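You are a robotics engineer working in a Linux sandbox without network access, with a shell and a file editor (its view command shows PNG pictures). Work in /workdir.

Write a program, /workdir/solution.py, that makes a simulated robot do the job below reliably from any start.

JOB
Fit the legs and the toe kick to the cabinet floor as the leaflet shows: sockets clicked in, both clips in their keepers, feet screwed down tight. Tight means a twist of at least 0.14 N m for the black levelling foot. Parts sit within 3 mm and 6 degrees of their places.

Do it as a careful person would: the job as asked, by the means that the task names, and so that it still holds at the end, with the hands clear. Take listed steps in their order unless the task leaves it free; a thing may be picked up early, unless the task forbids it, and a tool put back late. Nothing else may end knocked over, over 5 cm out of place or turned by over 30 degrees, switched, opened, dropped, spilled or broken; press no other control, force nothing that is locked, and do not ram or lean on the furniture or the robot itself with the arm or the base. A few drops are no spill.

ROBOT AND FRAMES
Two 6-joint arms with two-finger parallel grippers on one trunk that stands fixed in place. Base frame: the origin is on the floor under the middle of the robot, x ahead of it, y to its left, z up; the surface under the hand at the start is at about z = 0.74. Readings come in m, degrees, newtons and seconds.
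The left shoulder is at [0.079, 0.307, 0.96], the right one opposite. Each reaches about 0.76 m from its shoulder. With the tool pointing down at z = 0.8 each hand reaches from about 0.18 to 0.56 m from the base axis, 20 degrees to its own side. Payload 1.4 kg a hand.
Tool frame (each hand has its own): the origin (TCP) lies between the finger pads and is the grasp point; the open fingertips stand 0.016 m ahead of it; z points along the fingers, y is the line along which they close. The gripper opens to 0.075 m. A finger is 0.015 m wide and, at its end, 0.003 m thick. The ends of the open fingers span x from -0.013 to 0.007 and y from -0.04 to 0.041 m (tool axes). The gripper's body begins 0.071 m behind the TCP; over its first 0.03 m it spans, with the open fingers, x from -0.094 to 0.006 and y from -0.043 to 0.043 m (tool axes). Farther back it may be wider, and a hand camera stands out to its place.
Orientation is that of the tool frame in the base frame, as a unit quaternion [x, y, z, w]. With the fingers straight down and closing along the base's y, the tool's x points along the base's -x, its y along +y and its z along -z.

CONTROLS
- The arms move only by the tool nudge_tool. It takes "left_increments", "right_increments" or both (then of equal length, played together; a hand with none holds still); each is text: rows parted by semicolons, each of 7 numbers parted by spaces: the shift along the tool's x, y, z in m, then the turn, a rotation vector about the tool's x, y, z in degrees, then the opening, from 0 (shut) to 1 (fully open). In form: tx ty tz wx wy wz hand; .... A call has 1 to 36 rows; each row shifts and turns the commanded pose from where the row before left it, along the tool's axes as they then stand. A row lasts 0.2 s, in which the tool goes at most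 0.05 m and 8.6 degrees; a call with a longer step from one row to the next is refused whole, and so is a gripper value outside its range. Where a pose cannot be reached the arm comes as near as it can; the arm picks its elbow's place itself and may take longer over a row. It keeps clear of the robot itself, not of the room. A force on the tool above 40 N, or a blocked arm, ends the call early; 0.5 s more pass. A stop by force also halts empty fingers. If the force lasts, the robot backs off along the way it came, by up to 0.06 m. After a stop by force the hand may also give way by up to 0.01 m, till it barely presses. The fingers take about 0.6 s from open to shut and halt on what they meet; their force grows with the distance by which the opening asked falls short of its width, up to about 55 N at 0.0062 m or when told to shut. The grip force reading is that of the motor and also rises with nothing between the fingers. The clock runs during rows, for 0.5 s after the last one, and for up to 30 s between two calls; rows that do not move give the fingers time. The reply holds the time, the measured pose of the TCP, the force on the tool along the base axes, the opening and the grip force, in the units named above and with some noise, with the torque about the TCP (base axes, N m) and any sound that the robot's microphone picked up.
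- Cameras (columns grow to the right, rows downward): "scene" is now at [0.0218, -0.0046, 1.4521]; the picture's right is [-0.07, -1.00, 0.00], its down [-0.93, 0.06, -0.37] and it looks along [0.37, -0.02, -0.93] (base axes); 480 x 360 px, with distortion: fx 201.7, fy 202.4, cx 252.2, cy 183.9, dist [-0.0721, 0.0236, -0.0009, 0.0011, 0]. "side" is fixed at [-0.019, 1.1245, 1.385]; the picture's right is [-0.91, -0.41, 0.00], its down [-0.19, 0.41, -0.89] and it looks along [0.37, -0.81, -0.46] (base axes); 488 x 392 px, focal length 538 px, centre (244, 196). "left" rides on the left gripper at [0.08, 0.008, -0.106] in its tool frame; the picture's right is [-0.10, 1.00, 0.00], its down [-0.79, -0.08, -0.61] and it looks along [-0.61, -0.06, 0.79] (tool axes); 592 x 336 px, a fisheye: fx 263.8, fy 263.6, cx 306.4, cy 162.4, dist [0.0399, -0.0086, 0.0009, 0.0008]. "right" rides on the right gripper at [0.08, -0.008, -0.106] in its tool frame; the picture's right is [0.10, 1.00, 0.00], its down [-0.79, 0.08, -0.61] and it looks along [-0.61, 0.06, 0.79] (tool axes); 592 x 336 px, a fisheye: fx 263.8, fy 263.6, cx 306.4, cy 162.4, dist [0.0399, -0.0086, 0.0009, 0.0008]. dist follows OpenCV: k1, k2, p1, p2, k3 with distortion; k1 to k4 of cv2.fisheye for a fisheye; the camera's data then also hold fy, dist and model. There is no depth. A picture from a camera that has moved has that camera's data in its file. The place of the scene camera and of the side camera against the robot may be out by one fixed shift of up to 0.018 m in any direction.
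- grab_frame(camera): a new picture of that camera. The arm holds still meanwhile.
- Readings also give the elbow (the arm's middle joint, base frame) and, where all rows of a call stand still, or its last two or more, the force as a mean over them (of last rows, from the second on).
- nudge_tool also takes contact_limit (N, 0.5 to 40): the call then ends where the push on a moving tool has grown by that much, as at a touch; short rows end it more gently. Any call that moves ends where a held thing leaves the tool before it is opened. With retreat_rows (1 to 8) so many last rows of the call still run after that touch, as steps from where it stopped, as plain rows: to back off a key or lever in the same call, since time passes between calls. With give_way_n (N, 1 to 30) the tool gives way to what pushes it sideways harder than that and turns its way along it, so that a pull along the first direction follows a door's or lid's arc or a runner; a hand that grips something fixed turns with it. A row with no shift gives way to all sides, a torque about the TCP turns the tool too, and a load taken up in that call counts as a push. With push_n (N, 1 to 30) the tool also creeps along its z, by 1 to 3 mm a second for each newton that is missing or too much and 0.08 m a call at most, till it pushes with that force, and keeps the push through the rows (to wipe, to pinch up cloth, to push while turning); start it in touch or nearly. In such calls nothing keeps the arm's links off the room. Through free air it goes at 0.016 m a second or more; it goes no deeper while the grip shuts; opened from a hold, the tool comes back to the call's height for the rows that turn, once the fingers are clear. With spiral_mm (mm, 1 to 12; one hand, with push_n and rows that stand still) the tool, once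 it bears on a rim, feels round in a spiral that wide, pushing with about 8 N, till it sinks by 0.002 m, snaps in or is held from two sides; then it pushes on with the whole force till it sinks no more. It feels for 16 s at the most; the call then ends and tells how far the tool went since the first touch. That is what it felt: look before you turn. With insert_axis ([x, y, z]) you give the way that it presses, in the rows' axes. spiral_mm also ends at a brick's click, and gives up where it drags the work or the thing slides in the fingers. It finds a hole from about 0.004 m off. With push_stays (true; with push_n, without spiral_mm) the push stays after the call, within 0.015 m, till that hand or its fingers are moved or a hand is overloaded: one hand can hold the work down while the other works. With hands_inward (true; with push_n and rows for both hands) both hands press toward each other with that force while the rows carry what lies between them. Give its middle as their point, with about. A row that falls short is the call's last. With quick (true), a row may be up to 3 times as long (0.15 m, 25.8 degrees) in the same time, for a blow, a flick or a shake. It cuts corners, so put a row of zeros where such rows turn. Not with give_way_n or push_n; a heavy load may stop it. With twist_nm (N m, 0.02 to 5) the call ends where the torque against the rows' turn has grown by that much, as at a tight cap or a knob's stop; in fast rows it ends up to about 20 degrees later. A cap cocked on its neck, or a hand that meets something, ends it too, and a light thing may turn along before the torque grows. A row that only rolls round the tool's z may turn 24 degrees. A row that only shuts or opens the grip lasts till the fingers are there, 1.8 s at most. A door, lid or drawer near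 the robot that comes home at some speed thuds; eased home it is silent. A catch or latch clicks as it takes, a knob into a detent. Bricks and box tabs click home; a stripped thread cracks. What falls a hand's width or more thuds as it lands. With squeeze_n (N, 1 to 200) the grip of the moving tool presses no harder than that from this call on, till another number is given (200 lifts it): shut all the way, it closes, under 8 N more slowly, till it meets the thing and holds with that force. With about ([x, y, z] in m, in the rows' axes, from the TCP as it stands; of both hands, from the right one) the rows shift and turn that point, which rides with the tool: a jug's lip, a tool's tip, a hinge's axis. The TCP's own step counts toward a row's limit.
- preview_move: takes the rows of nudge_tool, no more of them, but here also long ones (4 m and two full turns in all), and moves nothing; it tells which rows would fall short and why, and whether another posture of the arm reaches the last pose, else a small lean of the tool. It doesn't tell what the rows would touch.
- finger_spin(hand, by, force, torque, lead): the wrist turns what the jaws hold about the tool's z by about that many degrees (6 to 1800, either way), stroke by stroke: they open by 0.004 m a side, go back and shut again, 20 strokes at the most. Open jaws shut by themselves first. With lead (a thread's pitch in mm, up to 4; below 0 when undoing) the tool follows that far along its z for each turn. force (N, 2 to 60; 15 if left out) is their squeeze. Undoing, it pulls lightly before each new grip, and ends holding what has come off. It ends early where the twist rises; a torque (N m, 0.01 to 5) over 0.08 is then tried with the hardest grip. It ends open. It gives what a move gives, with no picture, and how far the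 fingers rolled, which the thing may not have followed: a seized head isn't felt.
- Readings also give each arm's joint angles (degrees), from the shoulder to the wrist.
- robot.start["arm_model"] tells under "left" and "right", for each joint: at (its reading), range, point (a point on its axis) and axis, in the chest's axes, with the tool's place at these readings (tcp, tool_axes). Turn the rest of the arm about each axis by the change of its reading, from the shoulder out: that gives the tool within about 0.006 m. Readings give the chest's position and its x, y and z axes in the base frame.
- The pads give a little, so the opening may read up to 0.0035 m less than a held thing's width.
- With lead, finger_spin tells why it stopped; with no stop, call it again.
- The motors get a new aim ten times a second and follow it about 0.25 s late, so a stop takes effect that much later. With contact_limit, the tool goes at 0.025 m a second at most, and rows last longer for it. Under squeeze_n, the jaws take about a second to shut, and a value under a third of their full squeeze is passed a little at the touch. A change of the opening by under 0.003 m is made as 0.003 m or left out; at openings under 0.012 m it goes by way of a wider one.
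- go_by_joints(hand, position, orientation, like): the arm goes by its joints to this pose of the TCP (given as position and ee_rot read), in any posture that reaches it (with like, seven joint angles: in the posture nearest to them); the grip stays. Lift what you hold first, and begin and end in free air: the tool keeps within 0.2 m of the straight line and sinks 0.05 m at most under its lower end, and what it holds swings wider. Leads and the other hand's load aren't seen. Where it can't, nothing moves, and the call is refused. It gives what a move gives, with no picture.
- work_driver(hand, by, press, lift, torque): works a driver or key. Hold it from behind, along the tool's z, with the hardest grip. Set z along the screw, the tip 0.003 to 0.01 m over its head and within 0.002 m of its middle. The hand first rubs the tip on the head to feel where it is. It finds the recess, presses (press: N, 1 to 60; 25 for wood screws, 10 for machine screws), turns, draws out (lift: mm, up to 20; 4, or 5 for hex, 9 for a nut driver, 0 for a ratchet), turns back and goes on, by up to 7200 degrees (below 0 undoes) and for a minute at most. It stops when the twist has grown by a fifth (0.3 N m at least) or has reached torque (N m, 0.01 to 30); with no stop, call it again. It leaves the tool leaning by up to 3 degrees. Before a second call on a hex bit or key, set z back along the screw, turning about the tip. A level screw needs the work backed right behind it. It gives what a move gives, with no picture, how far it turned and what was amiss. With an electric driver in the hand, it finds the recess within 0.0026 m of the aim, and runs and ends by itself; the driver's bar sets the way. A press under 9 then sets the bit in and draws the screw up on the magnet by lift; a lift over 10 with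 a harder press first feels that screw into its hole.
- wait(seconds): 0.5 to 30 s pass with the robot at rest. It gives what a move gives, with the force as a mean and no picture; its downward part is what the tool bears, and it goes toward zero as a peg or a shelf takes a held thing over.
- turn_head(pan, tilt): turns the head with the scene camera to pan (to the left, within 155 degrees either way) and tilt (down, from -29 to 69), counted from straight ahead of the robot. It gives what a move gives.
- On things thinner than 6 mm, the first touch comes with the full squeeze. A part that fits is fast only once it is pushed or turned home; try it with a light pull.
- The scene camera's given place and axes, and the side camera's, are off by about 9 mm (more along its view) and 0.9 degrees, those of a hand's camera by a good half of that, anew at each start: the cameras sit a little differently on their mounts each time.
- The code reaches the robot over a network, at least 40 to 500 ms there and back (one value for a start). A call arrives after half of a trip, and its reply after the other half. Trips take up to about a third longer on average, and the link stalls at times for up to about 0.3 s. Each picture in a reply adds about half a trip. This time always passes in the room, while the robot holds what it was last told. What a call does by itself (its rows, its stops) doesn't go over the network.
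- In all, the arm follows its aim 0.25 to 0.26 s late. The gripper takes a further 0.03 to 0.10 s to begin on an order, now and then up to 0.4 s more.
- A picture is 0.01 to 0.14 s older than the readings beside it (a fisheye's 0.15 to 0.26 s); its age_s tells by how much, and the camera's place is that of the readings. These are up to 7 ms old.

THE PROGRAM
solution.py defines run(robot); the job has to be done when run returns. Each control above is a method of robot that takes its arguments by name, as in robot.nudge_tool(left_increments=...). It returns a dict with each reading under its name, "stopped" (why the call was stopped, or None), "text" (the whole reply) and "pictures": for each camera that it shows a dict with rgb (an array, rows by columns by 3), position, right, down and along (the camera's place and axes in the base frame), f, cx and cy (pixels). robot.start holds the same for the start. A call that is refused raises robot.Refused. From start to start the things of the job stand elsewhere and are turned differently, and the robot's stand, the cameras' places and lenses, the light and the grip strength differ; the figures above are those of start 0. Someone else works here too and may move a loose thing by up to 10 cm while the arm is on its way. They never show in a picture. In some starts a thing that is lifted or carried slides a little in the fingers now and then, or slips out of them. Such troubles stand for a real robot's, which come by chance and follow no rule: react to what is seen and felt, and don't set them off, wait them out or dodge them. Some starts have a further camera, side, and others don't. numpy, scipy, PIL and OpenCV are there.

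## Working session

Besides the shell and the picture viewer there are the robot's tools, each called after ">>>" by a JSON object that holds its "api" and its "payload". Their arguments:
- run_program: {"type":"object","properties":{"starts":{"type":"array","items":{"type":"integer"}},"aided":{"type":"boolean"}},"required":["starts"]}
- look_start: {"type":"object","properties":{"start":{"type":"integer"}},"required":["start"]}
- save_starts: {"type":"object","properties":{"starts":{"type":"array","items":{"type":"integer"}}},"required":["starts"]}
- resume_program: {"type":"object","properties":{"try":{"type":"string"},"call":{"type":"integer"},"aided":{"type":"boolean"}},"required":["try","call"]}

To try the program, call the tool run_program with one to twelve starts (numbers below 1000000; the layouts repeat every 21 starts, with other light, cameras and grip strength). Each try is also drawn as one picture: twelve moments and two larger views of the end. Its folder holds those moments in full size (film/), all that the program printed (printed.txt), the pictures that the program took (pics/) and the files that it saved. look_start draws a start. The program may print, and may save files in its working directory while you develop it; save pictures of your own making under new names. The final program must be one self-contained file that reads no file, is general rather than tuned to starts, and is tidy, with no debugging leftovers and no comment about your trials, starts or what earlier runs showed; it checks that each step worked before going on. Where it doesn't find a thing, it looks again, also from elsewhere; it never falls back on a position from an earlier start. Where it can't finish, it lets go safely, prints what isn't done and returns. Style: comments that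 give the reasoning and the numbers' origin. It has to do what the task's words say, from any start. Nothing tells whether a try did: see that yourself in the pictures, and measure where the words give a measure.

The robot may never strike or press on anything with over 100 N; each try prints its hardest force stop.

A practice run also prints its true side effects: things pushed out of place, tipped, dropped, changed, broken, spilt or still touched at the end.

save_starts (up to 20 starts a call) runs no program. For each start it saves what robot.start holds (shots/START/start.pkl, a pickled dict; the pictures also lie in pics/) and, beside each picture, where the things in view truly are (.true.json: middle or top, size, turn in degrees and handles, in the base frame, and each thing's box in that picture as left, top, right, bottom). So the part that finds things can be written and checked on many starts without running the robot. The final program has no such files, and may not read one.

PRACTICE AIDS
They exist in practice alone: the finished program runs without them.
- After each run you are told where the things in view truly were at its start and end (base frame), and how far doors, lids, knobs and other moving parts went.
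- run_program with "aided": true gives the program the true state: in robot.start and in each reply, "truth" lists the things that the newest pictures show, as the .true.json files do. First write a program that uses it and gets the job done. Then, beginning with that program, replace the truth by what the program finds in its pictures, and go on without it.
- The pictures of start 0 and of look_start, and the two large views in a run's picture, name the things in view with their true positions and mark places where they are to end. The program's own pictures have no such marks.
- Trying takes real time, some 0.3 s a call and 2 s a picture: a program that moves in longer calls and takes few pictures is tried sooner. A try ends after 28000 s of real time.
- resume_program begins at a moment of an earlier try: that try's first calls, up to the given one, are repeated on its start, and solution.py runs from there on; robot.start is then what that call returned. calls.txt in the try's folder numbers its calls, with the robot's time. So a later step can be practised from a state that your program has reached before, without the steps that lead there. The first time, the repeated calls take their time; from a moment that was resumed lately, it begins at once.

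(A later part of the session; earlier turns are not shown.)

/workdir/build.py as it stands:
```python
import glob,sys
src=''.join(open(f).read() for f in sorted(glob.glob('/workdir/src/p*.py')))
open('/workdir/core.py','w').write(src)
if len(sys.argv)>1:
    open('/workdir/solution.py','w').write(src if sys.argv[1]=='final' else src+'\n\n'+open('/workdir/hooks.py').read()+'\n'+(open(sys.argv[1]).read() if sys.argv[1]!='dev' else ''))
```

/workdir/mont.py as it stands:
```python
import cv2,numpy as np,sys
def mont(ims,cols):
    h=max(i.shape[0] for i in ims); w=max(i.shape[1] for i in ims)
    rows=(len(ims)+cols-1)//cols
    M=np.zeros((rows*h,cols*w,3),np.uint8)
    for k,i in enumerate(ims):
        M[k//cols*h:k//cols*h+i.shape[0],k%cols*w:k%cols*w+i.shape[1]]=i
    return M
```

```bash
cd /workdir && cat hooks.py && cat rv.py && cat e9.py && cat st.py && cat tp.py
```

```text
# ---- development hooks
import time as _time, pickle as _pickle, json as _json, glob as _glob, os as _os, traceback as _tb
np.set_printoptions(precision=1,suppress=True,linewidth=220)
_LOG=open('log.txt','w',buffering=1); _T0=_time.time(); _ST=int(_os.getcwd().split('start')[-1].split('_')[0])
def log(*a): print('%4.0f'%(_time.time()-_T0),*a,file=_LOG)
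def kname(n): return [k for k in('socket','foot','clip','board','panel','leg') if k in n][0].replace('board','toe kick')
def yaw(X): return np.degrees(np.arctan2(X[1,0],X[0,0]))
def fmt(X): return '%s %s'%(np.round(X[:3,3]*1000,1),np.round(np.degrees(Rotation.from_matrix(X[:3,:3]).as_rotvec()),1))
_CENTRE={'socket':5.5,'leg':39,'foot':15.5}
class Dev:
    t=0; truth=[]; pics=0; calls=0; scene=None; last=None
def truth0():
    T={}
    for f in _glob.glob(f'/workdir/shots/{_ST%21}/pics/*.true.json'):
        for t in _json.load(open(f))['things']: T[(t['name'],tuple(t['centre']))]=t
    return list(T.values())
def versus(t,tr):
    if not tr: return '%s %s t%.0f'%(t.kind.name,np.round(t.middle*1000).astype(int),tilt(t.pose))
    u=min(tr,key=lambda u:norm(u['centre']-t.middle)); per=360/len(t.kind.alike); dy=(yaw(t.pose)-u['yaw']+per/2)%per-per/2
    return '%s%s %s y%.0f t%.0f/%d d%.2f'%(t.kind.name,'' if kname(u['name'])==t.kind.name else '!='+kname(u['name']),np.round((t.middle-u['centre'])*1000).astype(int),dy if per>20 else 0,tilt(t.pose),u['tilt'],t.seen_from)
def panel_versus(S,tr):
    for u in tr:
        if 'panel' in u['name']: return 'panel err %s %.1f'%(np.round((S.panel[:3,3]-u['centre'])*1000-[0,0,9],1),(yaw(S.panel)-u['yaw']+180)%360-180)
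def draw(v,bodies,s=2):
    im=cv2.resize((255*(v.rgb[:,:,::-1]/255.)**0.7).astype('uint8'),None,fx=s,fy=s,interpolation=cv2.INTER_CUBIC)
    for i,(sh,X) in enumerate(bodies):
        if sh in (HOUSING,PLATFORM): continue
        for p in Outline(v,sh,X,bodies[:i]+bodies[i+1:],1).uv: cv2.circle(im,tuple(int(a) for a in np.round((p+.5)*s-.5)),int(s>=4),(0,0,255),-1)
    return np.ascontiguousarray(im[::-1,::-1] if v.fisheye else im)
def state(S):
    import copy
    c=S.calibration
    return dict(cal=dict(c.__dict__),mat=S.mat,fixed=S.fixed,mats=dict(S.mats),start=getattr(S,'panel_start',None),
      things=[(t.kind.name,t.X,t.cov,t.seen_from,None if t.holder is None else 'panel' if t.holder is c else t.holder.name) for t in S.things],done=[t.done for t in S.things],
      arms={n:{k:v for k,v in a.__dict__.items() if k!='scene'} for n,a in S.arms.items()})
def restore(S,d):
    S.calibration.__dict__.update(d['cal']); S.mat,S.fixed,S.mats=d['mat'],d['fixed'],d['mats']; K={k.name:k for k in(*SMALL_KINDS,BOARDS)}; S.things=[]; S.panel_start=d.get('start')
    for n,a in d['arms'].items(): S.arms[n].__dict__.update(a)
    for k,X,cov,sf,h in d['things']:
        t=Thing(K[k],X,cov,sf); t.holder=None if h is None else S.calibration if h=='panel' else S.arms[h]; S.things.append(t)
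    for t,x in zip(S.things,d.get('done',[])): t.done=x
def dump(o,name):
    import gzip
    with gzip.open(name,'wb',1) as f: _pickle.dump(o,f)
def undump(name):
    import gzip
    return _pickle.load(gzip.open(name,'rb'))
class Spy:
    def __init__(s,robot): s.r=robot; s.start=robot.start; s.Refused=robot.Refused; Dev.truth=robot.start.get('truth',[])
    def __getattr__(s,name):
        def f(**k):
            r=getattr(s.r,name)(**k); Dev.calls+=1
            if name=='grab_frame': Dev.pic=r['pictures'][k['camera']]; Dev.truth=r.get('truth',[])
            if name!='grab_frame': Dev.t=r.get('t',0)
            extra=[l for l in r['text'].split('\n') if not l.startswith(('t:','left_','right_','left joints','right joints','chest','head pan','stops so far'))]
            if extra and name!='grab_frame': log('  call',Dev.calls,name,{a:b for a,b in k.items() if 'incr' not in a},' | '.join(extra)[:400])
            return r
        return f
def wrap(cls,name):
    def deco(g):
        old=getattr(cls,name); setattr(cls,name,lambda *a,**k:g(old,*a,**k))
    return deco
@wrap(Scene,'picture')
def _(old,S,name):
    v=old(S,name); Dev.pics+=1; Dev.scene=S
    d=state(S); d['mat']=d['fixed']=None
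    dump(dict(pic=Dev.pic,name=name,state=d,truth=Dev.truth),'v%03d.gz'%Dev.pics); log('picture',Dev.pics,name,'call',Dev.calls); return v
@wrap(Calibration,'learn')
def _(old,c,predict,view,fit):
    X,cov=c.expect(predict,view); old(c,predict,view,fit)
    log('  learn',predict.__name__,'q%.2f s%.2f n%.0f'%(fit.quality,fit.score,fit.support),fmt(inverse(X)@fit.X),'off',c.offsets(view.name) if view.name in SIDES else '',panel_versus(Dev.scene,Dev.truth) if c.panel is not None else '')
@wrap(Scene,'see')
def _(old,S,view,thing,*a,**k):
    X=thing.pose; r=old(S,view,thing,*a,**k); f=Dev.last
    log('  see',r,'q%.2f s%.2f n%.0f c%.2f'%(f.quality,f.score,f.support,f.colours()[0] if f.support else 0),fmt(inverse(X)@thing.pose),versus(thing,Dev.truth)); return r
@wrap(Scene,'add')
def _(old,S,thing):
    old(S,thing)
    if thing.seen_from<0.6 or thing.kind is BOARDS: log('  add',versus(thing,Dev.truth))
_best_fit=best_fit
def best_fit(*a,**k):
    Dev.last=_best_fit(*a,**k); return Dev.last
def guarded(f):
    def run(robot):
        try: f(Spy(robot))
        except (Exception,TooMany): log(_tb.format_exc()); print(_tb.format_exc()[-300:])
    return run
@wrap(Arm,'settle')
def _(old,A,goal,point=PAD,*a,**k):
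    n=Dev.calls; r=old(A,goal,point,*a,**k); o=A.off(goal,point); log('  settle',Dev.calls-n,o[:3]*1000,np.degrees(o[3:]),'F%.0f'%norm(A.force)); return r
def _planned(old,S,*a):
    t0=_time.time(); m=old(S,*a); kind=m.thing.kind
    if isinstance(m,Drag):
        log('plan DRAG',kind.name,np.round(m.thing.middle*1000).astype(int),m.arm.name,'c%.1f w%.0f lean%.0f'%(m.cost,m.width*1000,180-tilt(m.pick)),m.arm.joints_at(m.pick),m.way*1000,'%.1fs'%(_time.time()-t0)); return m
    hp=lambda M:'lean%.0f room%.0f roll%.0f'%(180-tilt(M),joint_room(m.arm.joints_at(M)),m.arm.joints_at(M)[5])
    log('plan',kind.name,np.round(m.thing.middle*1000).astype(int),m.arm.name,'c%.1f g%d w%.1f'%(m.cost,m.index[1],kind.costs[m.index[1]]),hp(m.pick),'->',hp(m.place),np.round(m.target[:3,3]*1000).astype(int),'final' if m.final else 'STAGE','%.1fs'%(_time.time()-t0)); return m
wrap(Planner,'plan')(_planned); wrap(Planner,'plan_aside')(_planned)
def checkpoint(S,name=''):
    dump(state(S),'cp_%d.gz'%Dev.calls); log('CHECKPOINT',name,Dev.calls)
def resumed(robot,run,call,cls=None):
    pics=_pickle.load(open(f'/workdir/shots/{_ST%21}/start.pkl','rb'))['pictures']; robot.start=dict(robot.start,pictures=pics)
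    S=(cls or Job)(robot); restore(S,undump(f'/workdir/runs/{run}/cp_{call}.gz')); Dev.scene=S; Dev.calls=call; Dev.resumed=True; return S
def stat(A,goal,thing,tag):
    o=A.off(goal,thing.X[:3,3]); log(tag,'off',o[:3]*1000,np.degrees(o[3:]),'F',A.force,'w%.1f'%(A.width*1000),'aim-read',(A.aim-A.read_pose)[:3,3]*1000)
def true_in(t,seat):
    P=[u for u in Dev.truth if 'panel' in u['name']]; 
    if not P or not Dev.truth: return 'no truth'
    P=P[0]; u=min(Dev.truth,key=lambda u:norm(u['centre']-t.middle)); S=Dev.scene
    F=shift(np.add(P['centre'],[0,0,.009]))@rot(2,np.clip((yaw(S.panel)-P['yaw']+180)%360-180,-.5,.5)+P['yaw'])@seat
    c={'socket':(0,0,5.5),'leg':(0,0,39),'foot':(0,0,15.5),'clip':(0,-11,10),'toe kick':(0,4,42.5)}[t.kind.name]; per=360/len(t.kind.alike)
    return 'TRUE %s y%.0f t%d'%(carry(inverse(F),u['centre'])*1000-c,(u['yaw']-yaw(F)+per/2)%per-per/2,u['tilt'])
def rel(t,seat):
    S=Dev.scene; X=min(inverse(S.panel@seat)@t.pose@t.kind.alike,key=lambda X:gap(X,LEVEL)[1]); return fmt(X)+' '+true_in(t,seat)
def seat_of(t): return min(Dev.scene.seats(t.kind),key=lambda X:norm(((Dev.scene.panel@X)[:3,3]-t.pose[:3,3])[:2]))
def read_rel(t): return fmt(min(inverse(Dev.scene.panel@seat_of(t))@t.pose@t.kind.alike,key=lambda X:gap(X,LEVEL)[1]))
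@wrap(Arm,'work')
def _(old,A,*a,**k):
    r=old(A,*a,**k); log('>>   work',Dev.calls,read_rel(A.load) if A.load else '','F',A.force,'T',np.round(r[A.name+'_ft_torque'],2).tolist(),'w%.1f'%(A.width*1000)); return r
@wrap(Job,'watch')
def _(old,S,t,v):
    try: return old(S,t,v)
    finally: log('>> watch',Dev.pics,'q%.2f'%Dev.last.quality,rel(t,seat_of(t)))
@wrap(Job,'lower')
def _(old,S,t,most):
    A=t.holder; o=A.send; z=[]
    def send(*a,**k):
        r=o(*a,**k); z.append((round(A.pose[2,3]*1000,1),round(A.force[2],1))); return r
    A.send=send; old(S,t,most); del A.send; log('>> lower',' '.join('%.1f:%.1f'%p for p in z),read_rel(t))
@wrap(Job,'step')
def _(old,S,kind,seat):
    checkpoint(S); log('== STEP',kind.name,np.round((S.panel@seat)[:2,3]*1000),'call',Dev.calls,'t%.0f'%Dev.t,'cpu%.0f'%_time.process_time()); old(S,kind,seat)
    t=S.in_seat(kind,seat); log('== result',kind.name,t and t.done,t and rel(t,seat))
@wrap(Job,'note')
def _(old,S,trouble):
    log('!! TROUBLE',trouble,'call',Dev.calls,'pic',Dev.pics,' '.join(f.name for f in _tb.extract_tb(trouble.__traceback__) if f.name not in('_','<lambda>','_planned'))); old(S,trouble); checkpoint(S)
    if not isinstance(trouble,Trouble): log(_tb.format_exc())
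    Dev.troubles=getattr(Dev,'troubles',0)+1
    if Dev.troubles>=MAX_TROUBLES: raise TooMany('too many troubles')
MAX_TROUBLES=7
class TooMany(BaseException): pass
@wrap(Job,'gather')
def _(old,S):
    if not Dev.resumed: surveyed(S)
    old(S)
Dev.resumed=False
def surveyed(S):
    tr=truth0(); dump(state(S),'survey.gz'); log('== survey',panel_versus(S,tr),len(S.things),[k.name for k in S.missing()],'; '.join(versus(t,tr) for t in S.things))
@wrap(Job,'stroke')
def _(old,S,sweep,h):
    r=old(S,sweep,h); log('>> stroke',sweep.arm.name,sweep.headings[[0,-1]],'lean%.0f'%(180-tilt(sweep.grasp)),r[0],'%.0f h%.1f'%(r[1],r[2]*1000)); return r
@wrap(Job,'measure')
def _(old,S,t,v):
    r=old(S,t,v); log('>> measure',Dev.pics,r,'q%.2f'%Dev.last.quality,rel(t,seat_of(t))); return r
@wrap(Job,'measure_board')
def _(old,S,t):
    old(S,t); log('>> check_board',rel(t,seat_of(t)))
@wrap(Job,'grasp')
def _(old,S,m,*a):
    old(S,m,*a); log('>> grasped',m.thing.kind.name,'w%.1f'%(m.arm.width*1000),'call',Dev.calls)
_run=run
run=guarded(_run)
def go_on(robot,name,call):
    S=resumed(robot,name,call); start=S.panel_start
    def prepare():
        if start is not None: S.panel_start=start
        if any(a.load or not a.opening for a in S.arms.values()): S.recover()
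        if not any(t.done for t in S.things): Job.prepare(S)
    S.prepare=prepare; S.work(); S.finish()
for _n in ('draw_panel','push_panel','draw_nearer'):
    @wrap(Job,_n)
    def _(old,S,a,_n=_n):
        checkpoint(S); log('== ',_n,a*1000 if _n!='draw_nearer' else '','call',Dev.calls); old(S,a); log('== done',_n,fmt(S.panel),panel_versus(S,Dev.truth))
def at_picture(robot,run,n,call):
    pics=_pickle.load(open(f'/workdir/shots/{_ST%21}/start.pkl','rb'))['pictures']; robot.start=dict(robot.start,pictures=pics)
    S=Job(robot); d=undump(f'/workdir/runs/{run}/v%03d.gz'%n)['state']; s=undump(f'/workdir/runs/{run}/survey.gz'); d['mat'],d['fixed']=s['mat'],s['fixed']
    restore(S,d); Dev.scene=S; Dev.calls=call; Dev.resumed=True; return S
# replay helper: scene + view of picture n of a run
import sys,os,glob
os.environ['OMP_NUM_THREADS']='1'
from mont import mont
_src=open('/workdir/core.py').read(); _h=open('/workdir/hooks.py').read()
_h=_h.replace("_LOG=open('log.txt','w',buffering=1)","import sys; _LOG=sys.stdout").replace("_ST=int(_os.getcwd().split('start')[-1].split('_')[0])","_ST=0")
_h=_h.replace("@wrap(Scene,'picture')\n","")
exec(compile(_src,'core.py','exec')); exec(compile(_h,'hooks.py','exec'))
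class Fake:
    start={f'{n}_{k}':v for n in SIDES for k,v in(('position',[0,0,0]),('ee_rot',[0,0,0,1]),('joint angles',[0]*7),('gripper_width',0),('ft_torque',[0]*3),('force',[0]*3))}
    start['pictures']={n:dict(right=[1,0,0],down=[0,1,0],along=[0,0,1],position=[0,0,0]) for n in SIDES}
    def grab_frame(s,camera): return {'pictures':{camera:s.pic}}
def rdir(run): return glob.glob(f'/workdir/runs/{run}*')[0] if not os.path.isdir(f'/workdir/runs/{run}') else f'/workdir/runs/{run}'
def replay(run,n,cls=None):
    d=undump(rdir(run)+'/v%03d.gz'%n); f=Fake(); f.pic=d['pic']; S=(cls or globals().get("Job",Planner))(f); restore(S,d['state'])
    if os.path.exists(rdir(run)+'/survey.gz'):
        s=undump(rdir(run)+'/survey.gz'); S.mat,S.fixed=s['mat'],s['fixed']
    for a in S.arms.values(): a.call=lambda *a,**k:None; a.mount=inverse(a.read_pose)@camera_pose(d['pic'])
    S.calibration.moved=lambda *a:None
    Dev.truth=d['truth']; Dev.scene=S
    return S,S.picture(d['name'])
def label(im,t): cv2.putText(im,str(t),(4,16),0,0.55,(0,255,255),2); return im
if __name__=='__main__':
    run=sys.argv[1]; ims=[]; s=float(os.environ.get('S',1.3)); raw=os.environ.get('RAW')
    for n in sys.argv[2:]:
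        S,v=replay(run,int(n))
        if not raw and v.name in SIDES:
            log=lambda *a:None
            S.see_panel(v)
            for t in S.things:
                if t.holder is S.arms[v.name]: S.see(v,t,spread(2,3))
        im=draw(v,[] if raw=='2' else S.bodies(v),s)
        if os.environ.get('CROP'):
            x,y,w,h=[int(float(a)*s) for a in os.environ['CROP'].split(',')]; im=np.ascontiguousarray(im[y:y+h,x:x+w])
        ims.append(label(im,n))
    cv2.imwrite('/workdir/tmp/a.png',mont(ims,int(os.environ.get('C',2))))
@guarded
def run(robot):
    S=at_picture(robot,'047_start107',119,896)
    seat=min(S.seats(FEET),key=lambda X:norm((S.panel@X)[:2,3]-[.334,-.034])); foot=S.in_seat(FEET,seat); obstacles=Obstacles(S.heights([foot]))
    sweep = min((Sweep(arm, seat, grasp, obstacles) for arm in [S.arms['left']] for grasp in FEET.grasps[(tilt(FEET.grasps) > 125)&(FEET.costs==0)]), key=lambda sweep: sweep.cost)
    arm=sweep.arm; now=first=sweep.headings[0]; log(sweep.headings[[0,-1]],sweep.reached())
    arm.anchor(sweep.pose(first,0)); arm.send([], 0, rest=2, squeeze_n=14)
    for step in (45,45,45,45,45):
        r=arm.work(sweep.tip,[(sweep.pose(p,0),-2*UP) for p in sweep.way(now,max(now-step,sweep.headings[-1]))],twist_nm=0.07)
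        now=sweep.reached(); o=arm.off(sweep.pose(now,0),sweep.tip); log('>> now',now,o[:3]*1000,np.degrees(o[3:]))
    arm.send([],0.064,rest=3); S.picture('left')
import sys,glob,re
for d in sorted(glob.glob(f'/workdir/runs/{sys.argv[1]}*')):
    L=[re.sub(' +',' ',l.strip()) for l in open(d+'/log.txt')]; out=[]; cur=None
    for l in L:
        m=re.match(r'\d+ == STEP (\w+)',l)
        if m:
            cur=dict(k=m[1],w=0,lean='',st=0,res='',tr='',g=0); out.append(cur)
        if cur is None: continue
        m=re.search(r'plan .*-> lean(\d+).*final',l)
        if m: cur['lean']=m[1]
        if '>> grasped' in l: cur['g']+=1; cur['w']=0
        if '>> watch' in l: cur['w']+=1
        if 'TROUBLE' in l: cur['tr']='!'
        m=re.search(r'== result.*TRUE \[(.*)\] (y\S+) (t\d+)',l)
        if m and cur['k'] in('toe','clip'): cur['res']='('+','.join('%.0f'%(float(x)-(2 if cur['k']=='toe' and i==1 else 0)) for i,x in enumerate(m[1].split()))+m[2]+')'
    print(d[-12:],' '.join('%s%s%s:%d%s%s'%(c['k'][0].upper(),c['lean'],'*'*(c['g']-1),max(c['w']-1,0),c['tr'],c['res']) for c in out))
from rv import *
import rv; rv.log=lambda *a:None
import time
def hp(M,arm):
    q=arm.joints_at(M); return 'lean%.0f room%.0f roll%.0f'%(180-tilt(M),joint_room(q),q[5])
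for run in sys.argv[1:]:
    S=Job(Fake()); restore(S,undump(rdir(run)+'/survey.gz')); print('=====',run,S.panel[:2,3]*1000,yaw(S.panel))
    for a in S.arms.values(): a.joints=joints_for(a.side,a.home); a.read_pose=a.home
    stamp(S.fixed,ARM_BASES,LEVEL)
    for t in S.things: t.put(shift(max(0,TABLE-carry(t.pose,t.kind.points)[:,2].min())*UP)@t.pose)
    def aside(t):
        t0=time.time(); m=S.plan_aside(t)
        if isinstance(m,Drag): print('aside DRAG',t.kind.name,np.round(t.middle*1000),m.cost,hp(m.pick,m.arm),m.way*1000); t.put(shift(m.way)@t.pose)
        else: print('aside',t.kind.name,np.round(t.middle*1000),m.arm.name,'c%.1f w%d'%(m.cost,t.kind.costs[m.index[1]]),hp(m.pick,m.arm),'->',hp(m.place,m.arm),np.round(m.target[:2,3]*1000),'y%.0f %.1fs'%(yaw(m.target),time.time()-t0)); t.put(m.target)
    S.put_aside=aside
    class Stop(Exception): pass
    def park(): raise Stop
    for a in S.arms.values(): a.park=park
    try: S.gather()
    except Trouble as e: print('FAIL gather',e)
    for kind in (SOCKETS,LEGS,BOARDS,CLIPS,FEET):
        if kind is LEGS and S.panel_way() is not None:
            way=S.panel_way(); print('aside: WAY',way*1000)
            try: rv.checkpoint=lambda *a:None; S.draw_panel(way)
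            except Stop: S.calibration.panel=shift(way)@S.calibration.panel
            except Trouble as e: print('FAIL draw',e)
        for seat in sorted(S.seats(kind),key=lambda X:-(S.panel@X)[0,3]):
            out=[];t0=time.time()
            for _ in range(6):
                try: m=S.plan(kind,S.panel@seat)
                except Trouble as e:
                    out.append('FAIL '+str(e))
                    if S.loose(kind): t=S.loose(kind)[0]; out.append(str(t.middle*1000)); t.put(S.panel@seat); t.hand_to(S.calibration)
                    break
                if isinstance(m,Drag):
                    out.append('DRAG %s c%.1f w%.0f %s %s'%(np.round(m.thing.middle*1000),m.cost,m.width*1000,hp(m.pick,m.arm),m.way*1000)); m.thing.put(shift(m.way)@m.thing.pose); continue
                out.append('%s c%.1f w%d %s -> %s%s'%(m.arm.name[0],m.cost,kind.costs[m.index[1]],hp(m.pick,m.arm),hp(m.place,m.arm),'' if m.final else ' at %s'%np.round(m.target[:2,3]*100).astype(int)))
                m.thing.put(m.target)
                if m.final: m.thing.hand_to(S.calibration); break
            if len(out)>1 or m.cost>11 or os.environ.get('V'): print(kind.name,np.round((S.panel@seat)[:2,3]*100).astype(int),' | '.join(out),'%.1fs'%(time.time()-t0))
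```

```bash
cd /workdir && ls runs | tail -20 && grep -nE "Trouble|Setback|>>" runs/048_start112/log.txt | cut -c1-220 | tail -50
```

```text
043_start98
044_start98
045_start98
046_start98
047_start105
047_start106
047_start107
047_start108
047_start109
047_start110
047_start111
047_start119
048_start112
048_start113
048_start114
048_start115
048_start116
048_start117
048_start125
048_start140
927:1388 >> measure 122 True q0.80 [0.8 1.7 9.8] [-0.6  0.8  0. ] TRUE [-0.4 -0.1 10.1] y0 t0
929:1396 >>   work 953  F [-0.3 -1.   2.4] T [-0.03, 0.01, 0.07] w47.0
930:1401 >>   work 954  F [ 2.2 -1.1  3. ] T [-0.04, 0.09, 0.05] w47.0
931:1401 >> stroke right [ -52.5 -285. ] lean0 False -285 h8.1
932:1404 >>   work 956  F [2.7 1.1 0.9] T [-0.05, 0.03, -0.02] w64.1
937:1407 >> measure 123 True q0.79 [1.3 1.9 8.5] [-0.7  0.7  0. ] TRUE [-0.4 -0.1  8.1] y-6 t0
939:1413 >>   work 963  F [-3.5 -0.9  2.3] T [0.01, 0.02, 0.06] w46.8
940:1418 >>   work 964  F [ 2.4 -0.2  3.8] T [-0.09, -0.01, 0.06] w46.8
941:1419 >> stroke right [ -52.5 -285. ] lean0 False -285 h6.9
942:1421 >>   work 966  F [ 2.8  1.8 -0.2] T [0.0, -0.01, -0.01] w63.8
947:1425 >> measure 124 True q0.80 [1.1 1.6 6.7] [-1.   0.6 -0. ] TRUE [-0.4 -0.1  6.1] y2 t0
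949:1432 >>   work 973  F [-4.5 -0.5  1.7] T [0.01, -0.02, 0.06] w46.6
950:1438 >>   work 974  F [2.3 0.3 3.2] T [-0.03, 0.01, 0.08] w46.6
951:1439 >> stroke right [ -52.5 -285. ] lean0 False -285 h5.1
952:1442 >>   work 976  F [ 3.2  0.9 -1.1] T [-0.01, 0.01, -0.06] w63.6
957:1446 >> measure 125 True q0.82 [1.3 2.1 5.2] [-0.4  0.5  0. ] TRUE [-0.4 -0.1  5.1] y-6 t0
959:1454 >>   work 982  F [-0.3 -0.8  0.6] T [-0.05, -0.02, 0.07] w46.8
960:1459 >>   work 983  F [2.9 0.7 4.3] T [-0.1, 0.08, 0.05] w46.8
961:1460 >> stroke right [ -52.5 -285. ] lean0 False -285 h3.6
962:1463 >>   work 985  F [ 3.3  1.7 -0.8] T [-0.02, -0.01, -0.04] w63.8
967:1467 >> measure 126 True q0.82 [0.7 2.1 3.7] [-0.3  0.8  0. ] TRUE [-0.4 -0.1  3.1] y2 t0
969:1473 >>   work 994  F [3.1 1.1 2.1] T [-0.05, 0.05, 0.08] w46.8
970:1476 >>   work 995  F [2.9 0.1 4.2] T [-0.08, 0.02, 0.06] w46.8
971:1480 >>   work 996  F [2.8 0.4 3.3] T [-0.08, 0.02, 0.05] w46.8
972:1482 >>   work 997  F [ 2.7 -0.4  3.3] T [-0.06, 0.04, 0.02] w46.8
973:1483 >> stroke right [ -52.5 -285. ] lean0 False -285 h2.1
974:1485 >>   work 999  F [ 2.6  1.  -0.4] T [-0.02, 0.01, -0.05] w63.8
979:1488 >> measure 127 True q0.79 [1.2 1.7 2.2] [-0.7  0.6  0. ] TRUE [-0.4 -0.1  2.1] y-4 t0
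981:1494 >>   work 1008  F [-3.2 -1.2  2.2] T [-0.05, 0.03, 0.01] w46.6
982:1498 >>   work 1009  F [-2.3 -1.   2. ] T [-0.03, 0.03, 0.07] w46.6
983:1502 >>   work 1010  F [3.4 0.  6. ] T [-0.03, -0.09, 0.08] w46.6
984:1506 >>   work 1011  F [ 3.1 -0.7  6.4] T [-0.1, 0.0, 0.04] w46.6
985:1509 >>   work 1012  F [ 2.2 -1.3  6.8] T [-0.11, 0.04, 0.07] w46.6
986:1511 >>   work 1013  F [ 2.5 -1.3  5.9] T [-0.12, 0.04, 0.08] w46.6
987:1512 >> stroke right [ -52.5 -285. ] lean0 False -285 h0.6
988:1515 >>   work 1015  F [ 3.3  2.3 -1.2] T [-0.03, 0.03, -0.04] w63.6
993:1518 >> measure 128 True q0.79 [1.5 1.9 0.2] [-0.7  0.4 -0. ] TRUE [-0.4 -0.1  0.1] y2 t0
995:1523 >>   work 1021  F [-0.8  0.3  2.5] T [0.0, 0.05, 0.3] w47.0
996:1525 >>   work 1022  F [-0.3  0.5  3.3] T [0.0, 0.03, 0.27] w46.8
997:1526 >>   work 1023  F [-3.1 -1.3  0.5] T [0.01, 0.06, 0.32] w46.8
998:1528 >>   work 1024  F [-3.3 -1.5  0. ] T [-0.01, -0.01, 0.28] w46.8
999:1529 >>   work 1025  F [-3.3 -0.3  1.2] T [-0.02, 0.02, 0.27] w46.8
1000:1531 >>   work 1026  F [-3.7 -2.2  1.3] T [-0.03, -0.02, 0.27] w46.8
1001:1533 >>   work 1027  F [-3.4 -1.4  0.5] T [-0.03, -0.02, 0.44] w46.8
1002:1534 >>   work 1028  F [-3.9 -1.6  2.2] T [0.0, -0.05, 0.54] w46.8
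1004:1537 >> stroke right [ -52.5 -285. ] lean0 True -103 h0.0
1008:1539 >> measure 129 True q0.79 [2.  0.4 0.1] [-0.5  0.8 -0. ] TRUE [-0.4 -0.1  0.1] y0 t0
1118:    old(S,m,*a); log('>> grasped',m.thing.kind.name,'w%.1f'%(m.arm.width*1000),'call',Dev.calls)
1124:    raise Trouble(f"the fingers closed to {arm.width:.3f} m on the {thing.kind.name}")
1125:<run_path>.Trouble: the fingers closed to 0.000 m on the foot
```

```bash
cd /workdir && sed -n 1009,1130p runs/048_start112/log.txt | sed 's/  */ /g' | cut -c1-230; ls runs/048_start112/cp_* | tail -8
```

```text
1539 == result foot True [0. 0. 0.] [0. 0. 0.] TRUE [-0.4 -0.1 0.1] y0 t0
1539 CHECKPOINT 1033
1539 == STEP foot [419. 47.] call 1033 t2258 cpu120
1539 plan foot [626 -18 756] right c11.5 g30 w0.0 lean45 room14 roll-8 -> lean45 room28 roll-2 [300 200 740] STAGE 0.3s
1542 picture 130 right call 1036
1542 learn panel_in q0.85 s0.85 n63 [-0.6 -0. 0.8] [0. 0.1 0.1] off [-0.1 0.6 -0.1 -1.5 0.6 -2. ] panel err [-0.9 -1.7 -0.3] -0.5
1544 see True q0.62 s0.58 n63 c0.84 [ 0.7 0.3 -14.1] [ 0.1 -0.2 0. ] foot [ -4 -1 -13] y0 t0/180 d0.18
1544 plan foot [616 -21 756] right c10.8 g29 w0.0 lean38 room9 roll-9 -> lean38 room24 roll-2 [300 200 740] STAGE 0.2s
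1547 settle 3 [-0.2 -0.2 -2.1] [-0. 0.3 -0.1] F7
1548 settle 1 [1. 0.7 0.3] [ 0.2 -0. -0.1] F4
1549 !! TROUBLE the fingers closed to 0.000 m on the foot call 1042 pic 130 attempt step fit_foot bring carry_out grasp close_on
1549 CHECKPOINT 1042
1553 picture 131 scene call 1046
1553 learn panel_in q0.92 s0.92 n311 [ 0.4 -0.6 0.4] [ 0. 0.1 -0. ] off panel err [-1.1 -1.9 -0.3] -0.5
1553 CHECKPOINT 1046
1553 == STEP foot [419. 47.] call 1046 t2288 cpu123
1553 plan foot [616 -21 756] right c12.5 g29 w0.0 lean38 room10 roll5 -> lean38 room24 roll-2 [300 200 740] STAGE 0.2s
1559 picture 132 right call 1050
1559 learn panel_in q0.93 s0.93 n99 [-0.2 1.1 0.7] [ 0.1 0.1 -0.2] off [-0.1 0.6 -0.1 -1.4 0.7 -2. ] panel err [-0.9 -1.9 -0.3] -0.6
1559 see False q0.26 s0.25 n33 c0.71 [ 0. -0. 0.] [0. 0. 0.] foot [-22 -9 1] y0 t0/180 d0.18
1560 see False q0.25 s0.24 n31 c0.74 [ 0. -0. 0.] [0. 0. 0.] foot [-22 -9 1] y0 t0/180 d0.18
1561 plan foot [616 -21 756] right c12.5 g29 w0.0 lean38 room10 roll5 -> lean38 room24 roll-2 [300 200 740] STAGE 0.2s
1564 picture 133 right call 1053
1564 learn panel_in q0.94 s0.93 n158 [-0.5 0.9 1.4] [ 0. -0. 0.1] off [-0.1 0.7 -0.1 -1.4 0.6 -2.1] panel err [-0.8 -1.7 -0.3] -0.6
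1564 see False q0.29 s0.28 n26 c0.74 [ 0. -0. 0.] [0. 0. 0.] foot [-22 -9 1] y0 t0/180 d0.18
1565 see False q0.30 s0.30 n28 c0.75 [ 0. -0. 0.] [0. 0. 0.] foot [-22 -9 1] y0 t0/180 d0.18
1566 plan foot [616 -21 756] right c12.5 g29 w0.0 lean38 room10 roll5 -> lean38 room24 roll-2 [300 200 740] STAGE 0.2s
1569 picture 134 right call 1056
1569 learn panel_in q0.94 s0.94 n93 [-0.6 -1.2 0.6] [-0.1 0. 0.2] off [-0.1 0.7 -0.1 -1.5 0.5 -2. ] panel err [-1. -1.7 -0.3] -0.5
1569 see False q0.23 s0.23 n30 c0.68 [ 0. -0. 0.] [0. 0. 0.] foot [-22 -9 1] y0 t0/180 d0.18
1571 see False q0.24 s0.23 n30 c0.71 [ 0. -0. 0.] [0. 0. 0.] foot [-22 -9 1] y0 t0/180 d0.18
1571 !! TROUBLE a foot is no longer where it was call 1056 pic 134 attempt step fit_foot bring approach
1571 CHECKPOINT 1056
1576 picture 135 scene call 1059
1577 learn panel_in q0.92 s0.92 n311 [ 0.4 -0.5 0.4] [ 0. 0.1 -0. ] off panel err [-1.1 -1.8 -0.4] -0.5
1581 picture 136 right call 1062
1581 learn panel_in q0.94 s0.94 n123 [0.5 1.1 0.3] [ 0. -0. -0.1] off [-0.1 0.6 -0.1 -1.5 0.7 -2. ] panel err [-1.1 -1.9 -0.3] -0.6
1582 add foot [-11 -8 -5] y0 t1/180 d0.29
1582 CHECKPOINT 1062
1582 == STEP foot [419. 47.] call 1062 t2336 cpu131
1583 plan foot [625 -21 756] right c15.2 g29 w0.0 lean38 room6 roll-8 -> lean38 room24 roll-2 [300 200 740] STAGE 0.2s
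1586 picture 137 right call 1065
1586 learn panel_in q0.95 s0.95 n61 [-0.3 0.3 0.6] [0. 0. 0.1] off [-0.1 0.6 -0.1 -1.5 0.7 -2. ] panel err [-1.1 -1.8 -0.3] -0.5
1588 see False q0.28 s0.27 n37 c0.77 [ 0. -0. 0.] [0. 0. 0.] foot [-13 -9 1] y0 t0/180 d0.29
1588 plan foot [625 -21 756] right c15.2 g29 w0.0 lean38 room6 roll-8 -> lean38 room24 roll-2 [300 200 740] STAGE 0.2s
1591 picture 138 right call 1068
1591 learn panel_in q0.94 s0.94 n134 [-0.1 0.5 0.5] [-0.1 0. -0.1] off [-0.1 0.6 -0.1 -1.5 0.7 -2. ] panel err [-1. -1.8 -0.4] -0.6
1591 see False q0.41 s0.39 n37 c0.80 [ 0. -0. 0.] [0. 0. 0.] foot [-13 -9 1] y0 t0/180 d0.29
1593 add foot [-9 -2 2] y0 t89/180 d0.25
1596 plan DRAG foot [625 -17 763] right c31.2 w45 lean41 [ 23.9 69.8 51.3 19.2 1.5 -26.1] [ -4.6 -69.8 0. ] 3.7s
1600 picture 139 right call 1071
1600 learn panel_in q0.95 s0.95 n133 [-0. 0.5 0.4] [0.1 0. 0. ] off [-0.1 0.6 -0.1 -1.5 0.7 -2.1] panel err [-0.9 -1.8 -0.4] -0.5
1602 see False q0.39 s0.37 n43 c0.71 [-0. 0. 0.] [0. 0. 0.] foot [-13 -5 8] y0 t89/180 d0.25
1606 plan DRAG foot [625 -17 763] right c30.3 w45 lean41 [ 23.9 69.8 51.3 19.2 1.5 -26.1] [ -4.6 -69.8 0. ] 3.7s
1606 CHECKPOINT 1071
1606 == draw_nearer call 1071
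1610 settle 2 [ 0.3 0.2 -0.4] [0.1 0.1 0.1] F3
1610 settle 1 [-0.5 0.6 -0.4] [-0.1 -0.1 -0.2] F2
1611 !! TROUBLE the fingers closed to 0.034 m on the foot call 1076 pic 139 attempt step fit_foot bring carry_out draw_nearer close_on
1611 CHECKPOINT 1076
1617 picture 140 scene call 1080
1618 learn panel_in q0.92 s0.92 n307 [ 0.3 -0.6 0.3] [0. 0.1 0. ] off panel err [-1.1 -1.9 -0.4] -0.6
1618 CHECKPOINT 1080
1618 == STEP foot [419. 47.] call 1080 t2385 cpu144
1622 plan DRAG foot [625 -17 763] right c31.5 w45 lean47 [ 28.9 66.3 59.3 10.2 -13.6 -10.9] [ -6.3 -89.8 0. ] 3.9s
1627 picture 141 right call 1084
1627 learn panel_in q0.95 s0.95 n129 [ 0.4 0.5 -0.2] [ 0. -0. -0.1] off [-0.1 0.6 -0.1 -1.5 0.7 -2. ] panel err [-1. -2. -0.4] -0.6
1630 see False q0.23 s0.22 n28 c0.70 [-0. 0. 0.] [0. 0. 0.] foot [-15 -7 8] y0 t89/180 d0.25
1634 plan DRAG foot [625 -17 763] right c31.5 w45 lean47 [ 28.9 66.3 59.3 10.2 -13.6 -10.9] [ -6.3 -89.8 0. ] 3.8s
1639 picture 142 right call 1087
1639 learn panel_in q0.94 s0.94 n137 [-0.4 0.8 1. ] [-0. 0. -0.] off [-0.1 0.7 -0.1 -1.5 0.7 -2. ] panel err [-0.9 -1.9 -0.4] -0.6
1639 see False q0.37 s0.37 n33 c0.73 [-0. 0. 0.] [0. 0. 0.] foot [-15 -7 8] y0 t89/180 d0.25
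1640 add foot [-11 -8 -4] y0 t2/180 d0.26
1640 plan foot [627 -19 756] right c15.8 g30 w0.0 lean45 room14 roll-8 -> lean45 room28 roll-2 [300 200 740] STAGE 0.3s
1644 picture 143 right call 1090
1644 learn panel_in q0.94 s0.94 n55 [ 0.2 -0.3 -0.3] [-0. -0.1 0. ] off [-0.1 0.6 -0.2 -1.5 0.7 -2.1] panel err [-0.9 -1.9 -0.4] -0.6
1646 see False q0.34 s0.32 n43 c0.78 [ 0. -0. 0.] [0. 0. 0.] foot [-13 -9 1] y0 t0/180 d0.26
1646 plan foot [627 -19 756] right c15.5 g30 w0.0 lean45 room14 roll-8 -> lean45 room28 roll-2 [300 200 740] STAGE 0.3s
1649 settle 2 [ 0.6 -1.1 -1. ] [-0. 0.2 -0. ] F2
1650 settle 2 [-0.7 -0.1 -1. ] [-0.1 0. -0.1] F2
1651 !! TROUBLE the fingers closed to 0.000 m on the foot call 1096 pic 143 attempt step fit_foot bring carry_out grasp close_on
1651 CHECKPOINT 1096
1651 Traceback (most recent call last):
 File "solution.py", line 2645, in attempt
 action(*arguments)
 ~~~~~~^^^^^^^^^^^^
 File "solution.py", line 2762, in <lambda>
 old=getattr(cls,name); setattr(cls,name,lambda *a,**k:g(old,*a,**k))
 ~^^^^^^^^^^^^
 File "solution.py", line 2832, in _
 checkpoint(S); log('== STEP',kind.name,np.round((S.panel@seat)[:2,3]*1000),'call',Dev.calls,'t%.0f'%Dev.t,'cpu%.0f'%_time.process_time()); old(S,kind,seat)
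 ~~~^^^^^^^^^^^^^
 File "solution.py", line 2618, in step
 {SOCKETS: self.fit_socket, LEGS: self.fit_leg, BOARDS: self.fit_board,
 ~~~~~~~~~~~~~~~~~~~~~~~~~~~~~~~~~~~~~~~~~~~~~~~~~~~~~~~~~~~~~~~~~~~~~~
 CLIPS: self.fit_clip, FEET: self.fit_foot}[kind](seat)
 ~~~~~~~~~~~~~~~~~~~~~~~~~~~~~~~~~~~~~~~~~~~~~~~~^^^^^^
 File "solution.py", line 2457, in fit_foot
 foot = self.bring(FEET, seat)
 File "solution.py", line 2207, in bring
 self.carry_out(move)
 ~~~~~~~~~~~~~~^^^^^^
 File "solution.py", line 2191, in carry_out
 self.grasp(move)
 ~~~~~~~~~~^^^^^^
 File "solution.py", line 2762, in <lambda>
 old=getattr(cls,name); setattr(cls,name,lambda *a,**k:g(old,*a,**k))
 ~^^^^^^^^^^^^
 File "solution.py", line 2860, in _
 old(S,m,*a); log('>> grasped',m.thing.kind.name,'w%.1f'%(m.arm.width*1000),'call',Dev.calls)
 ~~~^^^^^^^^
 File "solution.py", line 2081, in grasp
 arm, thing, missed = move.arm, move.thing, self.close_on(move)
 ~~~~~~~~~~~~~^^^^^^
 File "solution.py", line 2077, in close_on
 raise Trouble(f"the fingers closed to {arm.width:.3f} m on the {thing.kind.name}")
<run_path>.Trouble: the fingers closed to 0.000 m on the foot

During handling of the above exception, another exception occurred:

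Traceback (most recent call last):
 File "solution.py", line 2786, in run
runs/048_start112/cp_464.gz
runs/048_start112/cp_494.gz
runs/048_start112/cp_501.gz
runs/048_start112/cp_674.gz
runs/048_start112/cp_685.gz
runs/048_start112/cp_691.gz
runs/048_start112/cp_72.gz
runs/048_start112/cp_900.gz
```

```bash
cd /workdir && grep -nE "TROUBLE|DRAG|draw_nearer|settle|CHECKPOINT" runs/048_start140/log.txt | head -30 | sed 's/  */ /g' | cut -c1-230
```

```text
59: 114 plan DRAG clip [806 367 750] left c36.0 w4 lean50 [ 8.2 86.4 30.8 12.8 3.2 93.7] [-61.5 51.1 0. ] 1.2s
60: 116 plan DRAG clip [806 367 750] left c36.0 w4 lean50 [ 8.2 86.4 30.8 12.8 3.2 93.7] [-61.5 51.1 0. ] 2.0s
63: 122 plan DRAG clip [805 367 751] left c36.0 w4 lean50 [ 8.2 85.6 32.5 12.1 3.4 93.8] [-63.5 29.4 0. ] 1.3s
64: 122 CHECKPOINT 48
65: 122 == draw_nearer call 48
66: 125 settle 4 [3.2 0.7 5.5] [ 0.3 -0.8 -0.2] F2
71: 132 == done draw_nearer [526.5 101.5 757.7] [ 0. -0. 85.1] panel err [ 1.5 -0.5 -0.3] 0.1
72: 133 CHECKPOINT 61
95: 158 settle 1 [ 1.6 0.9 -0.2] [ 0.7 0. -0.8] F2
96: 158 settle 1 [-1. 0.1 -0.3] [ 0.1 0.2 -0.1] F2
104: 168 settle 2 [0.4 3.4 2.6] [0.5 0.1 0.3] F5
114: 188 settle 3 [ 4.5 -2.2 4.3] [-0.4 -1. -0. ] F7
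115: 190 settle 2 [ 0.6 -0.8 0.3] [-0. -0. -0.1] F7
121: 199 settle 3 [-0.4 0.7 0.1] [0.6 0.1 0.1] F2
126: 204 settle 3 [0. 0.6 0.3] [ 0.2 -0.3 0.1] F5
136: 213 CHECKPOINT 119
146: 221 settle 1 [-1.6 -0.4 -1.3] [ 0.3 0.3 -0.9] F1
147: 222 settle 3 [-0.2 0.8 -0.9] [ 0. 0.1 -0.1] F1
153: 230 settle 2 [-0.4 1.4 0.9] [0.2 0. 0. ] F2
158: 235 settle 2 [ 0.1 -0.3 -0.6] [-0.1 -0.1 0.1] F1
169: 245 CHECKPOINT 147
176: 254 settle 2 [ 0.1 -1.2 0.5] [-0.1 0.1 -0. ] F1
177: 255 settle 2 [-0.4 -0.5 0.3] [0.1 0.1 0. ] F3
185: 268 settle 2 [-1.9 -1.4 -2.8] [-0.1 0.3 0. ] F1
195: 285 settle 3 [ 0.3 -0.4 1.3] [0.1 0.1 0.1] F3
196: 286 settle 2 [-0.6 -0. -0.2] [-0.1 -0.1 0.1] F6
202: 295 settle 2 [-0.5 -0.3 -0.7] [-0. 0. 0.1] F1
207: 302 settle 5 [-0.7 0.4 -0.7] [ 0.1 -0. -0.2] F3
214: 306 settle 0 [-0.6 -0. -0.3] [-0.4 -0.9 0.1] F2
225: 320 CHECKPOINT 206
```

```bash
cd /workdir && python3 build.py && RAW=2 S=1.2 python3 rv.py 048_start112 130 132 134 137 >/dev/null
```

```text
(no output)
```

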